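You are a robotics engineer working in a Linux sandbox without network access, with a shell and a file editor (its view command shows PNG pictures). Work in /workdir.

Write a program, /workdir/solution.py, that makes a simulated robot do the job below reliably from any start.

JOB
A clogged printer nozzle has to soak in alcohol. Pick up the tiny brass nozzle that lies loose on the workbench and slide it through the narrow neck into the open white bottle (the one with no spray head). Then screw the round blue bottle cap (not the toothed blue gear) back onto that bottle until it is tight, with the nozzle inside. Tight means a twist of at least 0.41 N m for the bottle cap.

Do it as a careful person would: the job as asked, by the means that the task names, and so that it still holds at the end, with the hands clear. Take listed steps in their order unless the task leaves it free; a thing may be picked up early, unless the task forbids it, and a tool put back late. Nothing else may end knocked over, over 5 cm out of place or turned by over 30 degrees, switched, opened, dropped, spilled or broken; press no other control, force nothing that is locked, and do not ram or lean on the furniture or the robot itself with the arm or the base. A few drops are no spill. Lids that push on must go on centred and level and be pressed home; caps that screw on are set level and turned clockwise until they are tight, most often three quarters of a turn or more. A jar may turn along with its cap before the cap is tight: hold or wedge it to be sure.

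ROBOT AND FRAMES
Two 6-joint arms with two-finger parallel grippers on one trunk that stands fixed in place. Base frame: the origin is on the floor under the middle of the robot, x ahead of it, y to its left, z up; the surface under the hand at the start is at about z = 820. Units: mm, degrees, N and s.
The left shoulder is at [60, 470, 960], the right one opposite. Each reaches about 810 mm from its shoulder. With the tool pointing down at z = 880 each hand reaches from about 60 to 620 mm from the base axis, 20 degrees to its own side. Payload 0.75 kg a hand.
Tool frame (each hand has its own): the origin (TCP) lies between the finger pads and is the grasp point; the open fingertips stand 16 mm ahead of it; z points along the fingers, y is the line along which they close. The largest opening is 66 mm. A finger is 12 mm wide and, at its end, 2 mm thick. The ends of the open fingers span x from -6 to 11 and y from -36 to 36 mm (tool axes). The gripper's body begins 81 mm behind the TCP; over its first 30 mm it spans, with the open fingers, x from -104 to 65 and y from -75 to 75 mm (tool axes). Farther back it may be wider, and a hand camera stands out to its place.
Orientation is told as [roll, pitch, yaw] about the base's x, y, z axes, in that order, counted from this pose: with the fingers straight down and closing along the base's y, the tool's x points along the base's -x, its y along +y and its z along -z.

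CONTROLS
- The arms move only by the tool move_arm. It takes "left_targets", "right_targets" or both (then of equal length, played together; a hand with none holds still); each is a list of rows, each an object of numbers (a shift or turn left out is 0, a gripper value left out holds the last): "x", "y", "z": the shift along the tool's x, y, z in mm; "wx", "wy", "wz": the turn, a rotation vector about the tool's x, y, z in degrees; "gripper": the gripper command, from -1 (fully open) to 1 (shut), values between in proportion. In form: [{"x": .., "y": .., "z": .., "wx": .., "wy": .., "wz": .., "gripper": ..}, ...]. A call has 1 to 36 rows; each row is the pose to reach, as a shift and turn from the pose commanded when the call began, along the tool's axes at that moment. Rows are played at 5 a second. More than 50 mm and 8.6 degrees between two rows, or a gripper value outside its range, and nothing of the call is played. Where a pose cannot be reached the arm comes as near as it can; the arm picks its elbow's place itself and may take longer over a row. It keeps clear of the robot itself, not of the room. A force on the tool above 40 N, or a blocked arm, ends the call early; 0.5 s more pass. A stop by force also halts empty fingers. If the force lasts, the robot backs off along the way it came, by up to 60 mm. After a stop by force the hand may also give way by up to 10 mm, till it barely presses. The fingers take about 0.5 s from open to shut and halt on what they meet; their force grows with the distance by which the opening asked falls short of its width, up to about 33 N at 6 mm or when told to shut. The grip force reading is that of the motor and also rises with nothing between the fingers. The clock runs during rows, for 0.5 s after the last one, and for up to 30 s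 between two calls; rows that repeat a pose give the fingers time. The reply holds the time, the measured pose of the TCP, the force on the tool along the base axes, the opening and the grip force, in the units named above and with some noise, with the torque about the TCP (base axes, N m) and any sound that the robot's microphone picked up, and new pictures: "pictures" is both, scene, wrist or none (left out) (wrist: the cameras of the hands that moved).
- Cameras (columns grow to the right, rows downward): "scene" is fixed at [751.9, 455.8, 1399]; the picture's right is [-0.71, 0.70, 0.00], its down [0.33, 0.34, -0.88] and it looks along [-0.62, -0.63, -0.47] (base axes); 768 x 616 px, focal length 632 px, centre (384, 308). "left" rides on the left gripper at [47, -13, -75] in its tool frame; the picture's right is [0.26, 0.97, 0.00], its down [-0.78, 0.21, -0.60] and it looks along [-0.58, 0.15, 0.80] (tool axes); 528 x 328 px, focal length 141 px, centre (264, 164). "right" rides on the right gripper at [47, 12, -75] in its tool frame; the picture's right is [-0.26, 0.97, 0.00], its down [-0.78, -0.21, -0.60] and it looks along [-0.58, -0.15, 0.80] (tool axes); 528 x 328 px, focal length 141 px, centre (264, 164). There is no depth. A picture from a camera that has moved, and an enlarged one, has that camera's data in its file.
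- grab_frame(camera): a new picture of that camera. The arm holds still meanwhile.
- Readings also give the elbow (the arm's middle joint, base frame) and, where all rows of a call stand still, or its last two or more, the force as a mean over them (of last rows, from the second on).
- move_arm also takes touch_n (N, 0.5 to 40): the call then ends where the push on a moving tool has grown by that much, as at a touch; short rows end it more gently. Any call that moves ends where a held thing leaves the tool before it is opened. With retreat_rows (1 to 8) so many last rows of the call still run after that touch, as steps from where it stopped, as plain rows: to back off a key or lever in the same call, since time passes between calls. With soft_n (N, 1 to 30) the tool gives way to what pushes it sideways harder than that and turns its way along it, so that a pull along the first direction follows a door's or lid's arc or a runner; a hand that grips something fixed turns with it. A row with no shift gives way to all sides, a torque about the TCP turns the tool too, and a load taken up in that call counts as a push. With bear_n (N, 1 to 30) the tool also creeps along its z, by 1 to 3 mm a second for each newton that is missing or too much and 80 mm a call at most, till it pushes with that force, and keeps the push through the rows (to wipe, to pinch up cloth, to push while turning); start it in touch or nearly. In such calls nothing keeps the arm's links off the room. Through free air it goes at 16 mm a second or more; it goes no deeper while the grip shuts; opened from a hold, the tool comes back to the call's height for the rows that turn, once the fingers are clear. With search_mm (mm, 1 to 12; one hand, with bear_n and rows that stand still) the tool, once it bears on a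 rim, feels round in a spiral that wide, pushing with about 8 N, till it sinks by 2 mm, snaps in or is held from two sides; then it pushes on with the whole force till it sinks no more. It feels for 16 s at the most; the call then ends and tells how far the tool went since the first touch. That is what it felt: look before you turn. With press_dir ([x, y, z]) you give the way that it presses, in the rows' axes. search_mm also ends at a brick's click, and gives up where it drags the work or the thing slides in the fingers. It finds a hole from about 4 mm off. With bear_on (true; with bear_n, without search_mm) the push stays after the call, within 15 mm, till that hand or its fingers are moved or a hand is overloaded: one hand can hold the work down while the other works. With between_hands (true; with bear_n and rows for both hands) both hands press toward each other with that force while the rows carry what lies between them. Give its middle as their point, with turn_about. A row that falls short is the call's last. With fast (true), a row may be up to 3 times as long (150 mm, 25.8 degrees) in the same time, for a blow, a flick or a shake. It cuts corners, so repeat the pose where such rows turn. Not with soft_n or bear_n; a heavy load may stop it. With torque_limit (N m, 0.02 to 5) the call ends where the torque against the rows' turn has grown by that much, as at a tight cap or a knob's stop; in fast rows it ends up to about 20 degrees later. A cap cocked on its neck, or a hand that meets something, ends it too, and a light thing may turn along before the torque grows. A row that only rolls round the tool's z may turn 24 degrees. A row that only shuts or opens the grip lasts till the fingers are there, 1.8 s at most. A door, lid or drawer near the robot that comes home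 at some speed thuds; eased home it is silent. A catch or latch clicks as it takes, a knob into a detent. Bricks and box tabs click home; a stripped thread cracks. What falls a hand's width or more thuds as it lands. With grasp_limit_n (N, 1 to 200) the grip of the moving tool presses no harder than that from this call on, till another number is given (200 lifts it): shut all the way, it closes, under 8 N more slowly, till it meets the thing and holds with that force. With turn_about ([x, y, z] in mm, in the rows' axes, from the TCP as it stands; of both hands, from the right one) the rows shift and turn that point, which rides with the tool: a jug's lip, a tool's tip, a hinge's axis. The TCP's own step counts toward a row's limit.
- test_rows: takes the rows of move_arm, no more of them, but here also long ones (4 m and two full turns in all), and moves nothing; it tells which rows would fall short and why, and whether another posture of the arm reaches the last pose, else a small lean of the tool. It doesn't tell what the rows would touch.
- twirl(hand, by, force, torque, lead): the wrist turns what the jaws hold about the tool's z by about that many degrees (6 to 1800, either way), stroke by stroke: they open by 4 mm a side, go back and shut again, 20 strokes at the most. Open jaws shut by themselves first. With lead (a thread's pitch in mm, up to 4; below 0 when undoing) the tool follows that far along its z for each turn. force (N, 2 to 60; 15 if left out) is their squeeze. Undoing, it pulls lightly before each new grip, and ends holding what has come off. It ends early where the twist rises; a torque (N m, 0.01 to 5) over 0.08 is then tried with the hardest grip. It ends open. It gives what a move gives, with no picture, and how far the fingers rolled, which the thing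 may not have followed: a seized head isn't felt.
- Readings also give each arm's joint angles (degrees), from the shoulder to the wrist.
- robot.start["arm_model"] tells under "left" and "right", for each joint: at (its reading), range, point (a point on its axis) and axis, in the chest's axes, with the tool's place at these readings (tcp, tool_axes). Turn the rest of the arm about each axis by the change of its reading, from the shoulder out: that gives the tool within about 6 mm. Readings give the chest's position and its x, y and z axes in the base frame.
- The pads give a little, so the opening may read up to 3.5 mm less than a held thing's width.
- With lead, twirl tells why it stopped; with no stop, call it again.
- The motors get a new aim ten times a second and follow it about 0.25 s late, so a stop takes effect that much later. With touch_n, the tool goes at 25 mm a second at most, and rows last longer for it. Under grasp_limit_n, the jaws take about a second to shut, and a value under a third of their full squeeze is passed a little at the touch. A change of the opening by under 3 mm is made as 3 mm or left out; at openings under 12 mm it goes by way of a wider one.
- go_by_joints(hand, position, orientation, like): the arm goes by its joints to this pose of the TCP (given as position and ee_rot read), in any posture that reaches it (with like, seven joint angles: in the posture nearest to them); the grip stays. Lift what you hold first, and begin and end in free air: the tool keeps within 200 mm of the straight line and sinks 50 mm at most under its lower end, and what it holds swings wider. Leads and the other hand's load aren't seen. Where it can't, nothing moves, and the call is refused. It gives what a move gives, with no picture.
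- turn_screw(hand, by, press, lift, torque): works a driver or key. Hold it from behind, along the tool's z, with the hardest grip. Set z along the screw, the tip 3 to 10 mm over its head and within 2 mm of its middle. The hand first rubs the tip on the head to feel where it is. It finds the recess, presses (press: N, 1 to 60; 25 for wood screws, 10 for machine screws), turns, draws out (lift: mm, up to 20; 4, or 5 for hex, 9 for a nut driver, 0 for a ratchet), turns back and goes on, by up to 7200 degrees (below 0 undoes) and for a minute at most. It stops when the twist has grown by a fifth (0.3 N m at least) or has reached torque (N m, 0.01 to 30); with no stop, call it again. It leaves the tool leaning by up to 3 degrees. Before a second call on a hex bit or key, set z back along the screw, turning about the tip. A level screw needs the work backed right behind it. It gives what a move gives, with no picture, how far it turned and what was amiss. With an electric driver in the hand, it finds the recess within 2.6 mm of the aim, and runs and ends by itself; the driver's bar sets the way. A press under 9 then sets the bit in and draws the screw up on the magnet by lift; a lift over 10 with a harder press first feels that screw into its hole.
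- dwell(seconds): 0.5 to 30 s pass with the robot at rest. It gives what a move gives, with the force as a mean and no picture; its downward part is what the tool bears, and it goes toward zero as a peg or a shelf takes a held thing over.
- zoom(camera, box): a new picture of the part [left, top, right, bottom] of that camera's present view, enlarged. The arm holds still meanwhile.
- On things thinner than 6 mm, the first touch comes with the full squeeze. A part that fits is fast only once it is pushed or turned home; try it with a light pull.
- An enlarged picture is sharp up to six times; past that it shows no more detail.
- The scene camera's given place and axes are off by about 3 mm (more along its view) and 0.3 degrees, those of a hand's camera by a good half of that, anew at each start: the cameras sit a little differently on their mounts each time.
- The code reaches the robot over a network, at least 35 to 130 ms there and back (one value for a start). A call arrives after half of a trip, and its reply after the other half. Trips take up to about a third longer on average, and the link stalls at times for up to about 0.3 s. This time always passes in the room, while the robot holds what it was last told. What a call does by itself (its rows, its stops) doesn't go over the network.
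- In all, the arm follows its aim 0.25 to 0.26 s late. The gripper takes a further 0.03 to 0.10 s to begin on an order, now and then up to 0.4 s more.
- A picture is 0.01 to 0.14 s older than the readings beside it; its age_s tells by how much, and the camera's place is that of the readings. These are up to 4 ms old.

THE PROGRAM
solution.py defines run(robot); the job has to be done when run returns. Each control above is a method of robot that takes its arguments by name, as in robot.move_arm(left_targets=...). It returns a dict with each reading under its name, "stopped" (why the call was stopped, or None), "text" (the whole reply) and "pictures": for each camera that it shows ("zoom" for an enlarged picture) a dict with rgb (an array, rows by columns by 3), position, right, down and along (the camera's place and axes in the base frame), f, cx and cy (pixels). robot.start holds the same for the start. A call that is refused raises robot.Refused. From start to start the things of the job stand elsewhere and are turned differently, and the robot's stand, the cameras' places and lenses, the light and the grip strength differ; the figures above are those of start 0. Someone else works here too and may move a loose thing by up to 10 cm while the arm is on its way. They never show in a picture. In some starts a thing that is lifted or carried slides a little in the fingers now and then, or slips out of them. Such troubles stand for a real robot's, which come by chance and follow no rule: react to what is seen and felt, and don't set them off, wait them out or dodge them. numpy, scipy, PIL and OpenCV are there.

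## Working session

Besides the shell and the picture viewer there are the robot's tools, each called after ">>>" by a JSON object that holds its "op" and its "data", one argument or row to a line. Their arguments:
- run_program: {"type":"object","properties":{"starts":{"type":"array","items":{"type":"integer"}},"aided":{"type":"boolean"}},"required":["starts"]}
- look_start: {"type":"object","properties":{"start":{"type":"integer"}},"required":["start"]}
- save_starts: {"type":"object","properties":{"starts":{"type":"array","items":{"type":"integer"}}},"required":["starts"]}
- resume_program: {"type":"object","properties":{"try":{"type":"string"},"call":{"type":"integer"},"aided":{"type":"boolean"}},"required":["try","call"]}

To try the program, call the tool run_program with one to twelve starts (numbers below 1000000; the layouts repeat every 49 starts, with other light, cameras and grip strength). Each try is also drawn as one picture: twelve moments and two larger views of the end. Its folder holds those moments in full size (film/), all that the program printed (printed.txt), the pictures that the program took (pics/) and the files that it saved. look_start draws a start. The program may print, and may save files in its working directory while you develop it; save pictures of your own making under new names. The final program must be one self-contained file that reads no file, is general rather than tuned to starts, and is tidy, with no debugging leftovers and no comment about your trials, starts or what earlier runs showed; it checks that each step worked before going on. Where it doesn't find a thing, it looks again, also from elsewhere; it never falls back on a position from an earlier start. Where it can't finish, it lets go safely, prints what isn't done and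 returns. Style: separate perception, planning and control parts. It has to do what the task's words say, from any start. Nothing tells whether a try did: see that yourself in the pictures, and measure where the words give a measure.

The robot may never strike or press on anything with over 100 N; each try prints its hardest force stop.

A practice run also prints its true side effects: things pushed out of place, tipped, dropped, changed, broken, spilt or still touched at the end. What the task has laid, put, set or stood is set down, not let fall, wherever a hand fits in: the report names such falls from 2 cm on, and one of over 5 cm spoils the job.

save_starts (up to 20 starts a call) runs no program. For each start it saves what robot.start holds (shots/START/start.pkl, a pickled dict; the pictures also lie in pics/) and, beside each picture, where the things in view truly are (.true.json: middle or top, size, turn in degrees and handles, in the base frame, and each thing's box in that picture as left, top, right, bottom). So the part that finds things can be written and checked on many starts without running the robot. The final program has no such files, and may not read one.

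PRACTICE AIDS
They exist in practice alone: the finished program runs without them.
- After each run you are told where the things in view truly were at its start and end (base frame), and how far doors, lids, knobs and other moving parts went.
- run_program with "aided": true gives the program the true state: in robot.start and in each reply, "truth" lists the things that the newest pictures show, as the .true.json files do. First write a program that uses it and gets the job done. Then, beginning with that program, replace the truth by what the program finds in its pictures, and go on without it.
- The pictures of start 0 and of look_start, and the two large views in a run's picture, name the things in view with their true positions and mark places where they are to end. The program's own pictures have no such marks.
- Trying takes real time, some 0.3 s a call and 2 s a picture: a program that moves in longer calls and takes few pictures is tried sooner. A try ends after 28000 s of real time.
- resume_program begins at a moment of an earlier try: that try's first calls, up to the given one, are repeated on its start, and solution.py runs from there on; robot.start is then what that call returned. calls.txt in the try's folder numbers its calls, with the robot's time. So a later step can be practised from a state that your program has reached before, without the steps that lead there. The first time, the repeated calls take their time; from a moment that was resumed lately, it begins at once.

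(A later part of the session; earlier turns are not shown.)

View /workdir/dev/m1.png

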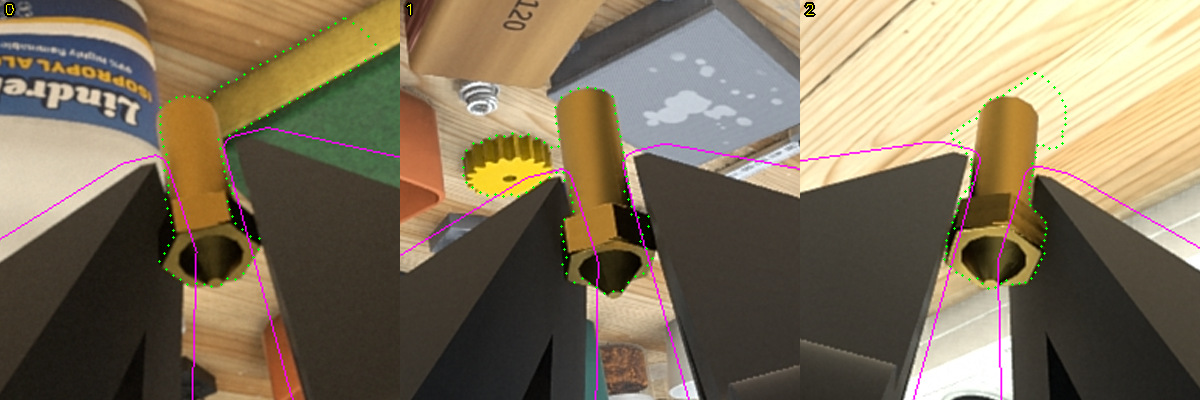

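```bash
cd /workdir/dev && wc -l src/*.py tail.py && cat src/0_head.py src/1_perception.py
```

```text
  137 src/0_head.py
  615 src/1_perception.py
  283 src/2_planning.py
  237 src/3_control.py
  600 src/4_job.py
   90 tail.py
 1962 total
"""Put the brass nozzle into the alcohol bottle and screw the blue cap on tight.

The file has four parts: perception (pictures to poses), planning (postures and places),
control (moving the soft arms precisely) and the job itself. Units are mm, degrees and N.
"""
from dataclasses import dataclass, replace
from functools import partial
from itertools import islice, product

import cv2
import numpy as np
from scipy import ndimage
from scipy.optimize import least_squares
from scipy.spatial.transform import Rotation

UP = np.array([0.0, 0.0, 1.0])
BENCH_Z = 820.0
WORK_AREA = np.array([[190.0, -520.0], [760.0, 620.0]])

# Outlines of the things as (height, radius), from the foot up.
BOTTLE_PROFILE = np.array([(0, 30), (4, 33), (40, 33.3), (100, 33.3), (120, 33.1), (124, 32.7), (128, 31.4),
                           (132, 29.2), (135, 27.1), (155, 13.7), (158, 13), (178, 13)])
CAP_PROFILE = np.array([(0, 16), (15, 16), (16, 15)])
NOZZLE_PROFILE = np.array([(0, 3), (14.5, 3), (14.5, 4.6), (18, 4.6), (18, 3.2), (21, 0.6)])
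BOTTLE_HEIGHT, BOTTLE_RADIUS, NECK_RADIUS, MOUTH_RADIUS = 178.0, 33.3, 13.0, 11.6
RING_HEIGHT, RING_RADIUS = 161.0, 16.0
BAND_BOTTOM, BAND_TOP = 92.8, 107.3
CAP_HEIGHT, CAP_RADIUS = 16.0, 16.0
CAP_SEAT_DEPTH, CAP_TIGHT_DEPTH, THREAD_PITCH = 9.5, 12.3, 4.0
NOZZLE_MIDDLE = 11.0

# A finger's corners (tool axes, y counted outward from its pad): the tip first, then the root.
FINGER = np.array([(7, 0, 16), (-2.6, 0, 16), (7, 3.1, 16), (-2.6, 3.1, 16),
                   (18.6, 5.6, -40), (-22.7, 5.6, -40), (18.6, 26.5, -40), (-22.7, 26.5, -40)])
FULL_OPENING = 66.0


class StepFailed(Exception):
    """A step of the job did not work out."""


def unit(vectors):
    vectors = np.asarray(vectors, float)
    return vectors / np.maximum(np.linalg.norm(vectors, axis=-1, keepdims=True), 1e-9)


def length(vector):
    return float(np.linalg.norm(vector))


def level(vector):
    """The horizontal part of a vector."""
    return np.asarray(vector, float) * [1, 1, 0]


def turn(rotation_vector):
    return Rotation.from_rotvec(np.asarray(rotation_vector, float), degrees=True).as_matrix()


def turn_of(matrix):
    return Rotation.from_matrix(matrix).as_rotvec(degrees=True)


def azimuth_of(vector):
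    return float(np.degrees(np.arctan2(vector[1], vector[0])))


def angle_between(a, b):
    return float(np.degrees(np.arccos(np.clip(unit(a) @ unit(b), -1, 1))))


def swing(source, target):
    """The smallest turn that takes one direction into another."""
    return turn(unit(np.cross(source, target)) * angle_between(source, target))


def ramp(values, low, high):
    return np.clip((values - low) / (high - low), 0, 1)


@dataclass(frozen=True)
class Pose:
    """Where a round thing is: the middle of its foot, its axis, and how well that fitted."""
    foot: np.ndarray
    axis: np.ndarray
    quality: float = 0.0

    def at(self, height):
        return self.foot + height * self.axis

    @property
    def upright(self):
        return self.axis[2] > 0.7

    @property
    def frame(self):
        return swing(UP, self.axis)


@dataclass(frozen=True)
class Tool:
    """Where a hand is: its TCP, and its axes as the columns of a rotation."""
    position: np.ndarray
    rotation: np.ndarray

    @staticmethod
    def placing(local, point, rotation):
        """The pose that brings a point of the hand to a point in the room."""
        return Tool(point - rotation @ local, rotation)

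    def point(self, local):
        return self.position + np.asarray(local, float) @ self.rotation.T

    def local(self, points):
        return (np.asarray(points, float) - self.position) @ self.rotation

    def shifted(self, shift):
        return Tool(self.position + shift, self.rotation)

    def held(self, pose):
        """A thing's pose in the tool frame."""
        return Pose(self.local(pose.foot), pose.axis @ self.rotation, pose.quality)

    def holding(self, held):
        """The pose in the room of a thing whose pose in the tool frame is known."""
        return Pose(self.point(held.foot), self.rotation @ held.axis, held.quality)

    def step_to(self, other):
        """The shift and turn, along this pose's axes, that lead to another pose."""
        return self.local(other.position), turn_of(self.rotation.T @ other.rotation)


def finger_corners(opening, side):
    """The corners of one finger in the tool frame; side is its sign along y."""
    return (FINGER + [0, opening / 2, 0]) * [1, side, 1]


# ======================================================================================
# Perception
# ======================================================================================

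WOOD_TONE = np.array([0.36, 0.22, -0.2])
MAP_AREA, MAP_SPACING = np.array([[150.0, -400.0], [650.0, 400.0]]), 6.0
BLUE_EDGE, CAP_EDGE, WHITE_EDGE, MOUTH_EDGE, SHADE_EDGE, BRASS_EDGE, FINGER_EDGE = range(7)


def raw_tones(rgb):
    """Warmth log(R/B), yellowness log(G/B) and log brightness, damped in the dark."""
    red, green, blue = np.moveaxis(np.log(rgb + 8.0), -1, 0)
    return np.stack([red - blue, green - blue, (red + green + blue) / 3], axis=-1)


def blueness(tones):
    return ramp(tones[..., 0], -0.15, -0.45)


def brassiness(tones):
    warmth, yellow = tones[..., 0], tones[..., 1]
    return ramp(yellow, 0.45, 0.8) * ramp(warmth - yellow, -0.05, 0.05) * ramp(2 * yellow - warmth, 0.1, 0.3)


def woodiness(tones):
    warmth, yellow, shade = np.moveaxis(tones, -1, 0)
    return (warmth > 0.2) & (warmth < 0.95) & (yellow < 0.6) & (warmth - yellow > -0.05) & (shade > -1.1)


def grid_on_bench(area, spacing):
    x, y = np.meshgrid(*(np.arange(low, high, spacing) for low, high in area.T))
    return np.column_stack([x.ravel(), y.ravel(), np.full(x.size, BENCH_Z)])


def sample(image, pixels):
    """Bilinear samples of an image at a two-dimensional array of pixels."""
    pixels = np.clip(pixels, -10, 10000).astype(np.float32)
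    return cv2.remap(image, pixels[..., 0], pixels[..., 1], cv2.INTER_LINEAR, borderMode=cv2.BORDER_REPLICATE)


class Lens:
    """A pinhole camera: its place, its axes as rows (right, down, along) and its pixel grid."""

    def __init__(self, eye, axes, focal, centre, size):
        self.eye, self.axes, self.focal, self.centre, self.size = eye, axes, focal, centre, size

    def project(self, points):
        local = (np.asarray(points, float) - self.eye) @ self.axes.T
        return self.centre + self.focal * local[..., :2] / np.maximum(local[..., 2:], 1e-3)

    def scale(self, points):
        """Pixels per mm at these points."""
        return self.focal / np.maximum((np.asarray(points, float) - self.eye) @ self.axes[2], 1e-3)

    def ray(self, pixel):
        return unit(np.append((np.asarray(pixel, float) - self.centre) / self.focal, 1) @ self.axes)

    def on_level(self, pixel, z):
        """Where a pixel's ray meets a height; None if it does not go down to it."""
        ray = self.ray(pixel)
        return self.eye + ray * (z - self.eye[2]) / ray[2] if ray[2] < -0.05 else None

    def inside(self, pixels, margin=0):
        return np.all((pixels >= margin) & (pixels <= self.size - 1 - margin), axis=-1)

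    def cover(self, points):
        """The mask of pixels that the convex hull of some points covers."""
        pixels = np.clip(self.project(points), -8000, 8000)
        mask = np.zeros(self.size[::-1], np.uint8)
        cv2.fillConvexPoly(mask, cv2.convexHull((pixels * 16).astype(np.int32)), 1, shift=4)
        return mask > 0


class Picture(Lens):
    """A camera picture. Its tones are free of the camera's cast; hidden marks what is in the way."""

    def __init__(self, data, cast=None, lens=None):
        self.rgb = np.asarray(data["rgb"], np.float32)
        eye = lens.eye if lens else np.asarray(data["position"], float)
        axes = lens.axes if lens else unit([data["right"], data["down"], data["along"]])
        centre = np.array([data["cx"], data["cy"]], float) - 0.5
        super().__init__(eye, axes, float(data["f"]), centre, np.array(self.rgb.shape[1::-1]))
        self.cast = self.cast_on_bench() if cast is None else cast
        self.hidden = np.zeros(self.rgb.shape[:2], bool)

    def cast_on_bench(self):
        """The camera's colour cast and brightness, judged by how the wooden bench looks in it."""
        pixels = self.project(grid_on_bench(np.array([[330.0, -450.0], [600.0, 450.0]]), 5.0))
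        columns, rows = pixels[self.inside(pixels)].astype(int).T
        tones = raw_tones(self.rgb[rows, columns])
        wood = tones[(tones[:, 0] > 0.1) & (tones[:, 2] > 4.5)]
        return np.median(wood, axis=0) - WOOD_TONE if len(wood) > 100 else np.array([0, 0, 5.4])

    def blurred(self, sigma):
        return cv2.GaussianBlur(self.rgb, (0, 0), max(sigma, 0.5))

    def tones(self, rgb=None):
        return (raw_tones(self.blurred(0.7) if rgb is None else rgb) - self.cast).astype(np.float32)

    def shows(self, pixels, margin=0):
        columns, rows = np.moveaxis(np.clip(pixels, 0, self.size - 1).round().astype(int), -1, 0)
        return self.inside(pixels, margin) & ~self.hidden[rows, columns]

    def hide_fingers(self, tool, opening, margin):
        for side in (-1, 1):
            tip, root = np.split(finger_corners(opening, side), 2)
            back = root + (root - tip) * 0.3 + [0, side * 8, 0] * np.array([[0], [0], [1], [1]])
            self.hide(tool.point(np.vstack([tip, root, back])), margin * self.scale(tool.position))

    def hide(self, points, margin):
        free = (~self.cover(points)).astype(np.uint8)
        self.hidden |= cv2.distanceTransform(free, cv2.DIST_L2, 3) <= margin


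def rings(profile, count):
    """Evenly spaced points around each (height, radius) of a profile."""
    angles = np.linspace(0, 2 * np.pi, count, endpoint=False)
    return np.vstack([np.column_stack([radius * np.cos(angles), radius * np.sin(angles), np.full(count, height)])
                      for height, radius in profile])


def hull_of(pose, profile, margin=0.0):
    """Points on the surface of a body of revolution, grown by a margin."""
    heights = profile[:, 0] + margin * np.sign(profile[:, 0] - profile[:, 0].mean())
    return pose.foot + rings(zip(heights, profile[:, 1] + margin), 36) @ pose.frame.T


# ---- Edges that a round thing shows to an eye, in the thing's own frame ----

def edges_of(points, normals, kind, keep=True):
    """Rows of point, outward normal (across the line of sight) and kind of edge."""
    rows = np.column_stack([points, unit(normals), np.full(len(points), kind)])
    return rows[np.broadcast_to(keep, len(rows))]


def circle_edges(eye, height, radius, outward, kind, count, facing=-1.0, tube=0.0):
    """A circle's edges; outward is the (radial, axial) way from the colour named by kind."""
    angles = np.linspace(0, 2 * np.pi, count, endpoint=False)
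    radial = np.column_stack([np.cos(angles), np.sin(angles), np.zeros(count)])
    points = radial * radius + UP * height
    sight = unit(eye - points)
    normals = unit(np.cross(np.cross(UP, radial), sight))
    side = np.sum(normals * (outward[0] * radial + outward[1] * UP), axis=1)
    normals *= np.sign(side)[:, None]
    keep = (np.abs(side) > 0.1) & (np.sum(radial * sight, axis=1) > facing)
    return edges_of(points + tube * normals, normals, kind, keep)


def side_edges(eye, profile, spacing, kind):
    """The two side outlines of a body of revolution, evenly spaced as the eye sees them."""
    heights = np.linspace(profile[0, 0], profile[-1, 0], 1500)
    radii = np.interp(heights, *profile.T)
    slopes = ndimage.gaussian_filter1d(np.gradient(radii, heights), 8)
    cosines = (radii + slopes * (eye[2] - heights)) / max(length(eye[:2]), 1e-3)
    parts = []
    for sign in (-1, 1):
        angles = np.arctan2(eye[1], eye[0]) + sign * np.arccos(np.clip(cosines, -1, 1))
        radial = np.column_stack([np.cos(angles), np.sin(angles), np.zeros(len(angles))])
        points = radial * radii[:, None] + np.outer(heights, UP)
        run = np.cumsum(np.linalg.norm(np.diff(unit(points - eye), axis=0), axis=1)) * length(points[-1] - eye)
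        chosen = np.flatnonzero(np.diff(np.floor(run / spacing + 0.5), prepend=0))
        parts.append(edges_of(points[chosen], (radial - np.outer(slopes, UP))[chosen], kind, np.abs(cosines[chosen]) < 1))
    return np.vstack(parts)


def in_sight(points, eye, profile):
    """Which points a body of revolution does not hide from the eye."""
    probes = points[:, None] + np.geomspace(1.5, 200, 30)[:, None] * unit(eye - points)[:, None]
    radii = np.interp(probes[..., 2], *profile.T, left=0, right=0)
    return ~(np.hypot(probes[..., 0], probes[..., 1]) < radii - 0.3).any(axis=1)


def bottle_edges(eye):
    sides = side_edges(eye, BOTTLE_PROFILE, 2.5, WHITE_EDGE)
    on_band = np.abs(sides[:, 2] - (BAND_TOP + BAND_BOTTOM) / 2) < (BAND_TOP - BAND_BOTTOM) / 2 + 2
    parts = [circle_edges(eye, RING_HEIGHT, RING_RADIUS - 1, (1, 0), BLUE_EDGE, 90, tube=1.0),
             circle_edges(eye, BAND_TOP, BOTTLE_RADIUS, (0, 1), BLUE_EDGE, 48, facing=0.15),
             circle_edges(eye, BAND_BOTTOM, BOTTLE_RADIUS, (0, -1), BLUE_EDGE, 48, facing=0.15),
             sides[~on_band & (np.abs(sides[:, 2] - RING_HEIGHT) > 4)]]
    if eye[2] - BOTTLE_HEIGHT > 0.15 * length(eye[:2]):
        parts.append(circle_edges(eye, BOTTLE_HEIGHT, MOUTH_RADIUS, (1, 0), MOUTH_EDGE, 60))
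    edges = np.vstack(parts)
    return edges[in_sight(edges[:, :3], eye, BOTTLE_PROFILE)]


def cap_edges(eye):
    """The cap's glossy side mirrors its surroundings, so any edge may be one of the side's."""
    rim = CAP_HEIGHT - 1
    side = [side_edges(eye, CAP_PROFILE[:2], 1.5, CAP_EDGE), circle_edges(eye, 0, CAP_RADIUS, (0, -1), CAP_EDGE, 72, 0.03)]
    if eye[2] < rim:
        return np.vstack([*side, circle_edges(eye, rim, CAP_RADIUS - 1, (0, 1), CAP_EDGE, 72, 0.03, tube=1.0)])
    top = circle_edges(eye, rim, CAP_RADIUS - 1, (1, 0), BLUE_EDGE, 72, tube=1.0)
    return np.vstack([*side, top[top[:, :2] @ eye[:2] < CAP_RADIUS ** 2],
                      circle_edges(eye, rim, CAP_RADIUS, (1, 0), SHADE_EDGE, 60, 0.15)])


def held_cap_edges(eye):
    """Away from the bench, the top may also stand against something dark or blue."""
    edges = cap_edges(eye)
    edges[edges[:, 6] == BLUE_EDGE, 6] = CAP_EDGE
    return edges


def capped_bottle_edges(depth, eye):
    seat = (BOTTLE_HEIGHT - depth) * UP
    body, cap = bottle_edges(eye), held_cap_edges(eye - seat)
    body = body[(body[:, 2] < seat[2]) & in_sight(body[:, :3] - seat, eye - seat, CAP_PROFILE)]
    cap[:, :3] += seat
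    return np.vstack([body, cap[in_sight(cap[:, :3], eye, BOTTLE_PROFILE)]])


OPEN_BOTTLE = (bottle_edges,)
CAPPED_BOTTLE = tuple(partial(capped_bottle_edges, depth) for depth in np.linspace(CAP_TIGHT_DEPTH, CAP_SEAT_DEPTH, 3))


# ---- Fitting a pose to the edges in a picture ----
< truncated lines 362-489 >
...E_EDGE, kinds != WHITE_EDGE]
    shares = [matches[group].sum(axis=0) / np.maximum(shown[group].sum(axis=0), 0.4 * group.sum())
              for group in groups if group.any()]
    return np.prod(np.add(shares, 0.05), axis=0) ** (1 / len(shares)) - 0.05


def peaks_of(places, scores, apart, least):
    """The best-scoring places that lie well apart, best first."""
    scores = scores.copy()
    while len(scores) and scores.max() > least:
        best = places[scores.argmax()]
        scores[np.linalg.norm(places - best, axis=1) < apart] = 0
        yield best


# ---- Fitting the nozzle to the outline of a brass patch ----

NOZZLE_PARTS = [rings(NOZZLE_PROFILE[first:first + 2], count) for first, count in ((0, 20), (2, 6), (4, 12))]


def morphed(mask, operation, radius):
    disc = cv2.getStructuringElement(cv2.MORPH_ELLIPSE, [2 * int(radius) + 1] * 2)
    return cv2.morphologyEx(mask.astype(np.uint8), operation, disc) > 0


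def brass_mask(picture, scale):
    """The brass in a picture of about so many pixels per mm, with its narrow glints, which are burnt out to yellow."""
    red, green, blue = np.moveaxis(picture.blurred(0.7), -1, 0)
    brass = morphed(brassiness(picture.tones()) > 0.2, cv2.MORPH_OPEN, 0.25 * scale)
    glint = (green > 228) & (np.abs(red - green) < 14) & (green - blue > 25)
    glint &= ~morphed(glint, cv2.MORPH_OPEN, 3 * scale + 1) & morphed(brass, cv2.MORPH_DILATE, 3 * scale)
    return morphed(brass | glint, cv2.MORPH_CLOSE, 0.8 * scale)


def brass_outline(picture, middle):
    """Points along the border of the brass patch at a place, each set on the sharpest edge near by."""
    scale, pixel = float(picture.scale(middle)), picture.project(middle)
    distances = np.linalg.norm(np.indices(picture.size).T - pixel, axis=-1) / scale
    brass = brass_mask(picture, scale) & (distances < 22)
    blob = max(blobs(brass, 20 * scale ** 2), key=lambda blob: (distances[blob[:, 1], blob[:, 0]] < 7).sum(), default=None)
    if blob is None or not picture.inside(blob, 1).all():
        return None
    patch = np.zeros(brass.shape, bool)
    patch[blob[:, 1], blob[:, 0]] = True
    smooth = cv2.GaussianBlur(ndimage.binary_fill_holes(patch).astype(np.float32), (0, 0), max(0.15 * scale, 0.6))
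    border = max(cv2.findContours((smooth > 0.5).astype(np.uint8), cv2.RETR_EXTERNAL, cv2.CHAIN_APPROX_NONE)[0], key=len)
    border = border[::len(border) // 100 + 1, 0]
    outward = -unit(np.stack(np.gradient(smooth)[::-1], -1)[border[:, 1], border[:, 0]])
    found, weights = measure_edges(picture, border + 0.5 * outward, outward, np.full(len(border), BRASS_EDGE), 2.5)
    return border + outward * (0.5 + found * (weights > 0.3))[:, None]


def outside_by(pixels, corners):
    """How far each pixel lies outside the convex hull of some corners; below 0 inside."""
    hull = corners[cv2.convexHull(corners.astype(np.float32), returnPoints=False).ravel()]
    normals = unit((np.roll(hull, -1, axis=0) - hull)[:, ::-1] * [1, -1])
    return (pixels @ normals.T - np.sum(hull * normals, axis=1)).max(axis=1)


def fit_outline(picture, outline, guess, lean, depth):
    """The nozzle's pose for an outline. Lean (degrees) and depth tell how far the guess may be off."""
    middle = guess.at(NOZZLE_MIDDLE)
    sight, tolerance = unit(middle - picture.eye), max(0.8, 0.15 * float(picture.scale(middle)))

    def placed(unknowns):
        frame = guess.frame @ turn([*unknowns[3:5], 0]) @ turn([0, 0, unknowns[5]])
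        return middle + unknowns[:3] - NOZZLE_MIDDLE * frame[:, 2], frame

    def residuals(unknowns):
        foot, frame = placed(unknowns)
        parts = [picture.project(foot + part @ frame.T) for part in NOZZLE_PARTS]
        off_border = np.min([outside_by(outline, part) for part in parts], axis=0)
        sticking_out = np.maximum(outside_by(np.vstack(parts)[::3], outline) - tolerance, 0)
        misses = np.r_[off_border, sticking_out] / tolerance
        robust = misses / (1 + misses ** 2) ** 0.25 * np.sqrt(30 / len(outline))
        return np.r_[robust, unknowns[3:5] / lean, unknowns[:3] @ sight / depth, unknowns[5] / 300]

    best = min((least_squares(residuals, [0, 0, 0, 0, 0, spin], x_scale=[1, 1, 1, 5, 5, 15], max_nfev=25, ftol=1e-3)
                for spin in (0, 30)), key=lambda result: result.cost)
    foot, frame = placed(best.x)
    return Pose(foot, frame[:, 2], float(np.exp(-best.cost / 40)))


# ---- Finding the things ----

def in_work_area(point):
    return point is not None and bool(np.all((point[:2] > WORK_AREA[0]) & (point[:2] < WORK_AREA[1])))


def blobs(mask, least_area):
    """The pixels (column, row) of each connected patch of a mask."""
    labels, _ = ndimage.label(mask, np.ones((3, 3)))
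    for number, window in enumerate(ndimage.find_objects(labels), 1):
        rows, columns = np.nonzero(labels[window] == number)
        if len(rows) >= least_area:
            yield np.column_stack([columns + window[1].start, rows + window[0].start])


def bottle_guesses(picture, models):
    """Places on the bench that look like the bottle, likeliest first."""
    gap = max(1.5, 2.0 * float(picture.scale(np.array([420, 0, 950]))))
    tones = picture.tones(picture.blurred(0.5 * gap))
    shifts = grid_on_bench(np.array([[-30.0, -30.0], [30.0, 30.0]]), 3.0) * [1, 1, 0]
    middles = [foot for foot in grid_on_bench(WORK_AREA + 30, 60.0)
               if picture.inside(picture.project(foot + 140 * UP), -40)]
    feet = np.array([middle + shifts for middle in middles]).reshape(-1, 3)
    scores = np.ravel([match_scores(picture, tones, models[0], Pose(middle, UP), shifts, gap) for middle in middles])
    return [Pose(foot, UP) for foot in islice(peaks_of(feet, scores, 30, 0.2), 4)]


def fit_bottle(picture, guess, within, models):
    """The bottle, if one of its models shows within so many mm of where it is expected."""
    starts = [guess]
    if within > 4:
        sight = swing(UP, guess.at(RING_HEIGHT) - picture.eye)
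        sideways, gap = np.linspace(-within, within, 21), max(1.5, within / 12 * float(picture.scale(guess.at(150))))
        shifts = np.stack(np.meshgrid(sideways, sideways, sideways[::3]), -1).reshape(-1, 3) @ sight.T
        scores = match_scores(picture, picture.tones(picture.blurred(0.5 * gap)), models[0], guess, shifts, gap)
        starts = [Pose(foot, guess.axis) for foot in islice(peaks_of(guess.foot + shifts, scores, 8, 0.12), 6)]
    best = best_fit(fit_pose(picture, models[0], start, RING_HEIGHT, 4.0) for start in starts)
    for lean, ways, good_enough in ((3, 4, 0.85), (7, 8, 0.65)):
        if best and 0.2 < best.quality < good_enough:
            axes = [turn(leaning) @ best.axis for leaning in rings([(0, lean)], ways)]
            starts = [Pose(best.at(RING_HEIGHT) - RING_HEIGHT * axis, axis) for axis in axes]
            best = best_fit([best, *(fit_pose(picture, models[0], start, RING_HEIGHT, 2.5) for start in starts)])
    best = best and best_fit([best, *(fit_pose(picture, model, best, RING_HEIGHT, 2.0) for model in models[1:])])
    return best if best and best.quality > 0.5 else None


def cap_guesses(picture, bench_z=BENCH_Z):
    """Blue patches on the bench of about the cap's size, likeliest first."""
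    tones, found = picture.tones(), []
    for blob in blobs((blueness(tones) > 0.5) & (tones[..., 2] > -1.6) & ~picture.hidden, 6):
        middle = picture.on_level(blob.mean(axis=0), bench_z + 0.7 * CAP_HEIGHT)
        if not in_work_area(middle):
            continue
        guess = Pose(middle - 0.7 * CAP_HEIGHT * UP, UP)
        outline = picture.cover(hull_of(guess, CAP_PROFILE))
        common = outline[blob[:, 1], blob[:, 0]].sum()
        agreement = common / (outline.sum() + len(blob) - common)
        if agreement > 0.3 and common > 0.6 * len(blob):
            around = picture.cover(hull_of(guess, CAP_PROFILE, 14)) & ~picture.cover(hull_of(guess, CAP_PROFILE, 7))
            found.append(replace(guess, quality=agreement * (0.3 + woodiness(tones[around]).sum() / max(around.sum(), 1))))
    return sorted(found, key=lambda pose: -pose.quality)


def nozzle_rise(axis):
    """How high above the bench the nozzle's middle is, standing or lying."""
    return NOZZLE_MIDDLE if axis[2] > 0.7 else 3.7


def nozzle_guesses(picture, z):
    """The middles of small brass patches at about a height, likeliest first."""
    tones, found = picture.tones(), []
    brass, wood, ahead = brassiness(tones), woodiness(tones), picture.on_level(picture.size / 2, z)
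    for blob in blobs(brass_mask(picture, 0.0 if ahead is None else float(picture.scale(ahead))) & ~picture.hidden, 3):
        pixel = blob.mean(axis=0)
        middle = picture.on_level(pixel, z)
        if not in_work_area(middle):
            continue
        scale = float(picture.scale(middle))
        area = len(blob) / scale ** 2 * (picture.ray(pixel) @ picture.axes[2])
        extent = 2 * np.linalg.norm(blob - pixel, axis=1).max() / scale
        if not (20 < area < 350 and extent < 38):
            continue
        angles = np.linspace(0, 2 * np.pi, 24, endpoint=False)
        around = pixel + (0.5 * extent + 8) * scale * np.column_stack([np.cos(angles), np.sin(angles)])
        columns, rows = np.clip(around, 0, picture.size - 1).astype(int).T
        likeness = (np.percentile(brass[blob[:, 1], blob[:, 0]], 75) * (0.3 + wood[rows, columns].mean())
                    * np.exp(-np.log(area / 125) ** 2))
        found.append((float(likeness), middle))
    return [middle for _, middle in sorted(found, key=lambda speck: -speck[0])]


def has_plain_top(picture, cap):
    """Whether the top is blue all over, with no hole in its middle as a gear has."""
    tones = picture.tones()
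    middle, inner, top = (picture.cover(hull_of(cap, np.array([(CAP_HEIGHT, radius)]))) & ~picture.hidden
                          for radius in (2.0, 8.0, CAP_RADIUS - 2.5))
    return (middle.any() and (blueness(tones[top]) > 0.3).mean() > 0.97
            and np.median(tones[middle, 2]) > np.median(tones[inner, 2]) - 0.25)


def fit_cap(picture, guess, within):
    """The cap on the bench, if it shows within so many mm of where it is expected."""
    starts = [start for start in cap_guesses(picture, guess.foot[2]) if length(start.foot - guess.foot) < within + 8]
    for start, farther in product(starts, (0, 0.08, -0.08, 0.16, -0.16)):
        foot = start.foot + farther * (start.at(CAP_HEIGHT / 2) - picture.eye)
        fit = fit_pose(picture, cap_edges, Pose(foot, guess.axis), CAP_HEIGHT / 2, 5.0, lean=3.0, height=8.0)
        if fit.quality > 0.6 and has_plain_top(picture, fit):
            return fit
    return None


def fit_nozzle(picture, guess, within):
    """The nozzle, standing or lying, if it shows within so many mm of where it is expected."""
    expected = guess.at(NOZZLE_MIDDLE)
    bench_z = expected[2] - nozzle_rise(guess.axis)
    for middle in nozzle_guesses(picture, expected[2]):
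        outline = brass_outline(picture, middle) if length(middle - expected) < within + 8 else None
        if outline is None:
            continue
        pixel = outline.mean(axis=0)
        long_way = np.linalg.svd(outline - pixel, full_matrices=False)[2][0]
        lying = picture.on_level(pixel, bench_z + 3.7)
        along = unit(picture.on_level(pixel + long_way, bench_z + 3.7) - lying)
        starts = [Pose(picture.on_level(pixel, bench_z + NOZZLE_MIDDLE) - NOZZLE_MIDDLE * UP, UP)]
        starts += [Pose(lying - NOZZLE_MIDDLE * axis, axis) for axis in unit([0.07 * UP + along, 0.07 * UP - along])]
        fits = [fit_outline(picture, outline, start, 3.0 if start.upright else 5.0, 5.0) for start in starts]
        best = max(fits, key=lambda pose: pose.quality + 0.1 * (pose.axis @ guess.axis > 0.8))
        if best.quality > 0.25:
            return best
    return None


def fit_held_nozzle(picture, tool, held):
    """The nozzle's pose in the hand; it may have slid or swung about the line of the grip."""
    guess = tool.holding(held)
    outline = brass_outline(picture, guess.at(NOZZLE_MIDDLE))
    fit = None if outline is None else fit_outline(picture, outline, guess, 6.0, 1.0)
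    return tool.held(fit) if fit and fit.quality > 0.25 else None


def fit_held_cap(picture, tool, held):
    """The cap's pose in the hand; it may have slid down or swung about the line of the grip."""
    def fit(angle, slide):
        middle, axis = tool.point(held.at(CAP_HEIGHT / 2)) - slide * UP, tool.rotation @ turn([0, angle, 0]) @ held.axis
        guess = Pose(middle - CAP_HEIGHT / 2 * axis, axis)
        return fit_pose(picture, held_cap_edges, guess, CAP_HEIGHT / 2, 3.0, lean=4.0, depth=3.0)

    best = fit(0, 0)
    if best.quality < 0.7:
        others = best_fit(fit(angle, slide) for angle, slide in product((-40, -25, -12, 0, 12, 25, 40), (0, 3, 6)))
        best = others if others.quality > best.quality + 0.1 else best
    return tool.held(best) if best.quality > 0.45 else None


def cluttered_points(scene, hands, bottle):
    """The points of a grid where there is no bare bench. The hands' pictures fill in behind the bottle."""
    def wooden(picture):
        pixels = picture.project(points)
        wood = sample(woodiness(picture.tones()).astype(np.float32), pixels[None])[0] > 0.5
        return (wood & picture.shows(pixels)).reshape(shape)

    points = grid_on_bench(MAP_AREA, MAP_SPACING)
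    shape = len(np.unique(points[:, 1])), -1
    scene.hide(hull_of(bottle, BOTTLE_PROFILE, 6.0), 0)
    bare, unseen = wooden(scene), ~scene.shows(scene.project(points)).reshape(shape)
    bare |= unseen & np.any([wooden(picture) for picture in hands], axis=0)
    bare |= (np.linalg.norm(points - bottle.foot, axis=1) < BOTTLE_RADIUS + 10).reshape(shape)
    return points[ndimage.binary_opening(~bare, np.ones((2, 2))).ravel()]


def camera_offset(picture, tool, opening):
    """How far a hand's camera sits from its given place, judged by the outline of the fingertips."""
    points, tangents, inward = [], [], []
    for side in (-1, 1):
        corners = tool.point(finger_corners(opening, side))
        for first, second, shares in ((2, 6, (0.07, 0.4)), (0, 1, (0.2, 0.8)), (1, 5, (0.04, 0.25))):
            for share in np.linspace(*shares, 10):
                points.append(corners[first] + share * (corners[second] - corners[first]))
                tangents.append(corners[second] - corners[first])
                inward.append(0.85 * corners[:4].mean(axis=0) + 0.15 * corners[4:].mean(axis=0) - points[-1])
    normals = unit(np.cross(tangents, points - picture.eye))
    normals *= -np.sign(np.sum(normals * inward, axis=1))[:, None]
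    shift, kinds = np.zeros(3), np.full(len(points), FINGER_EDGE)
    for width in search_widths(4.0, float(picture.scale(tool.position))):
        change, in_place = align_edges(picture, points + shift, normals, kinds, width, normals, np.eye(3) / 5, shift)
        shift = shift + change
    return -shift if in_place.mean() > 0.6 and length(shift) < 8 else None
```

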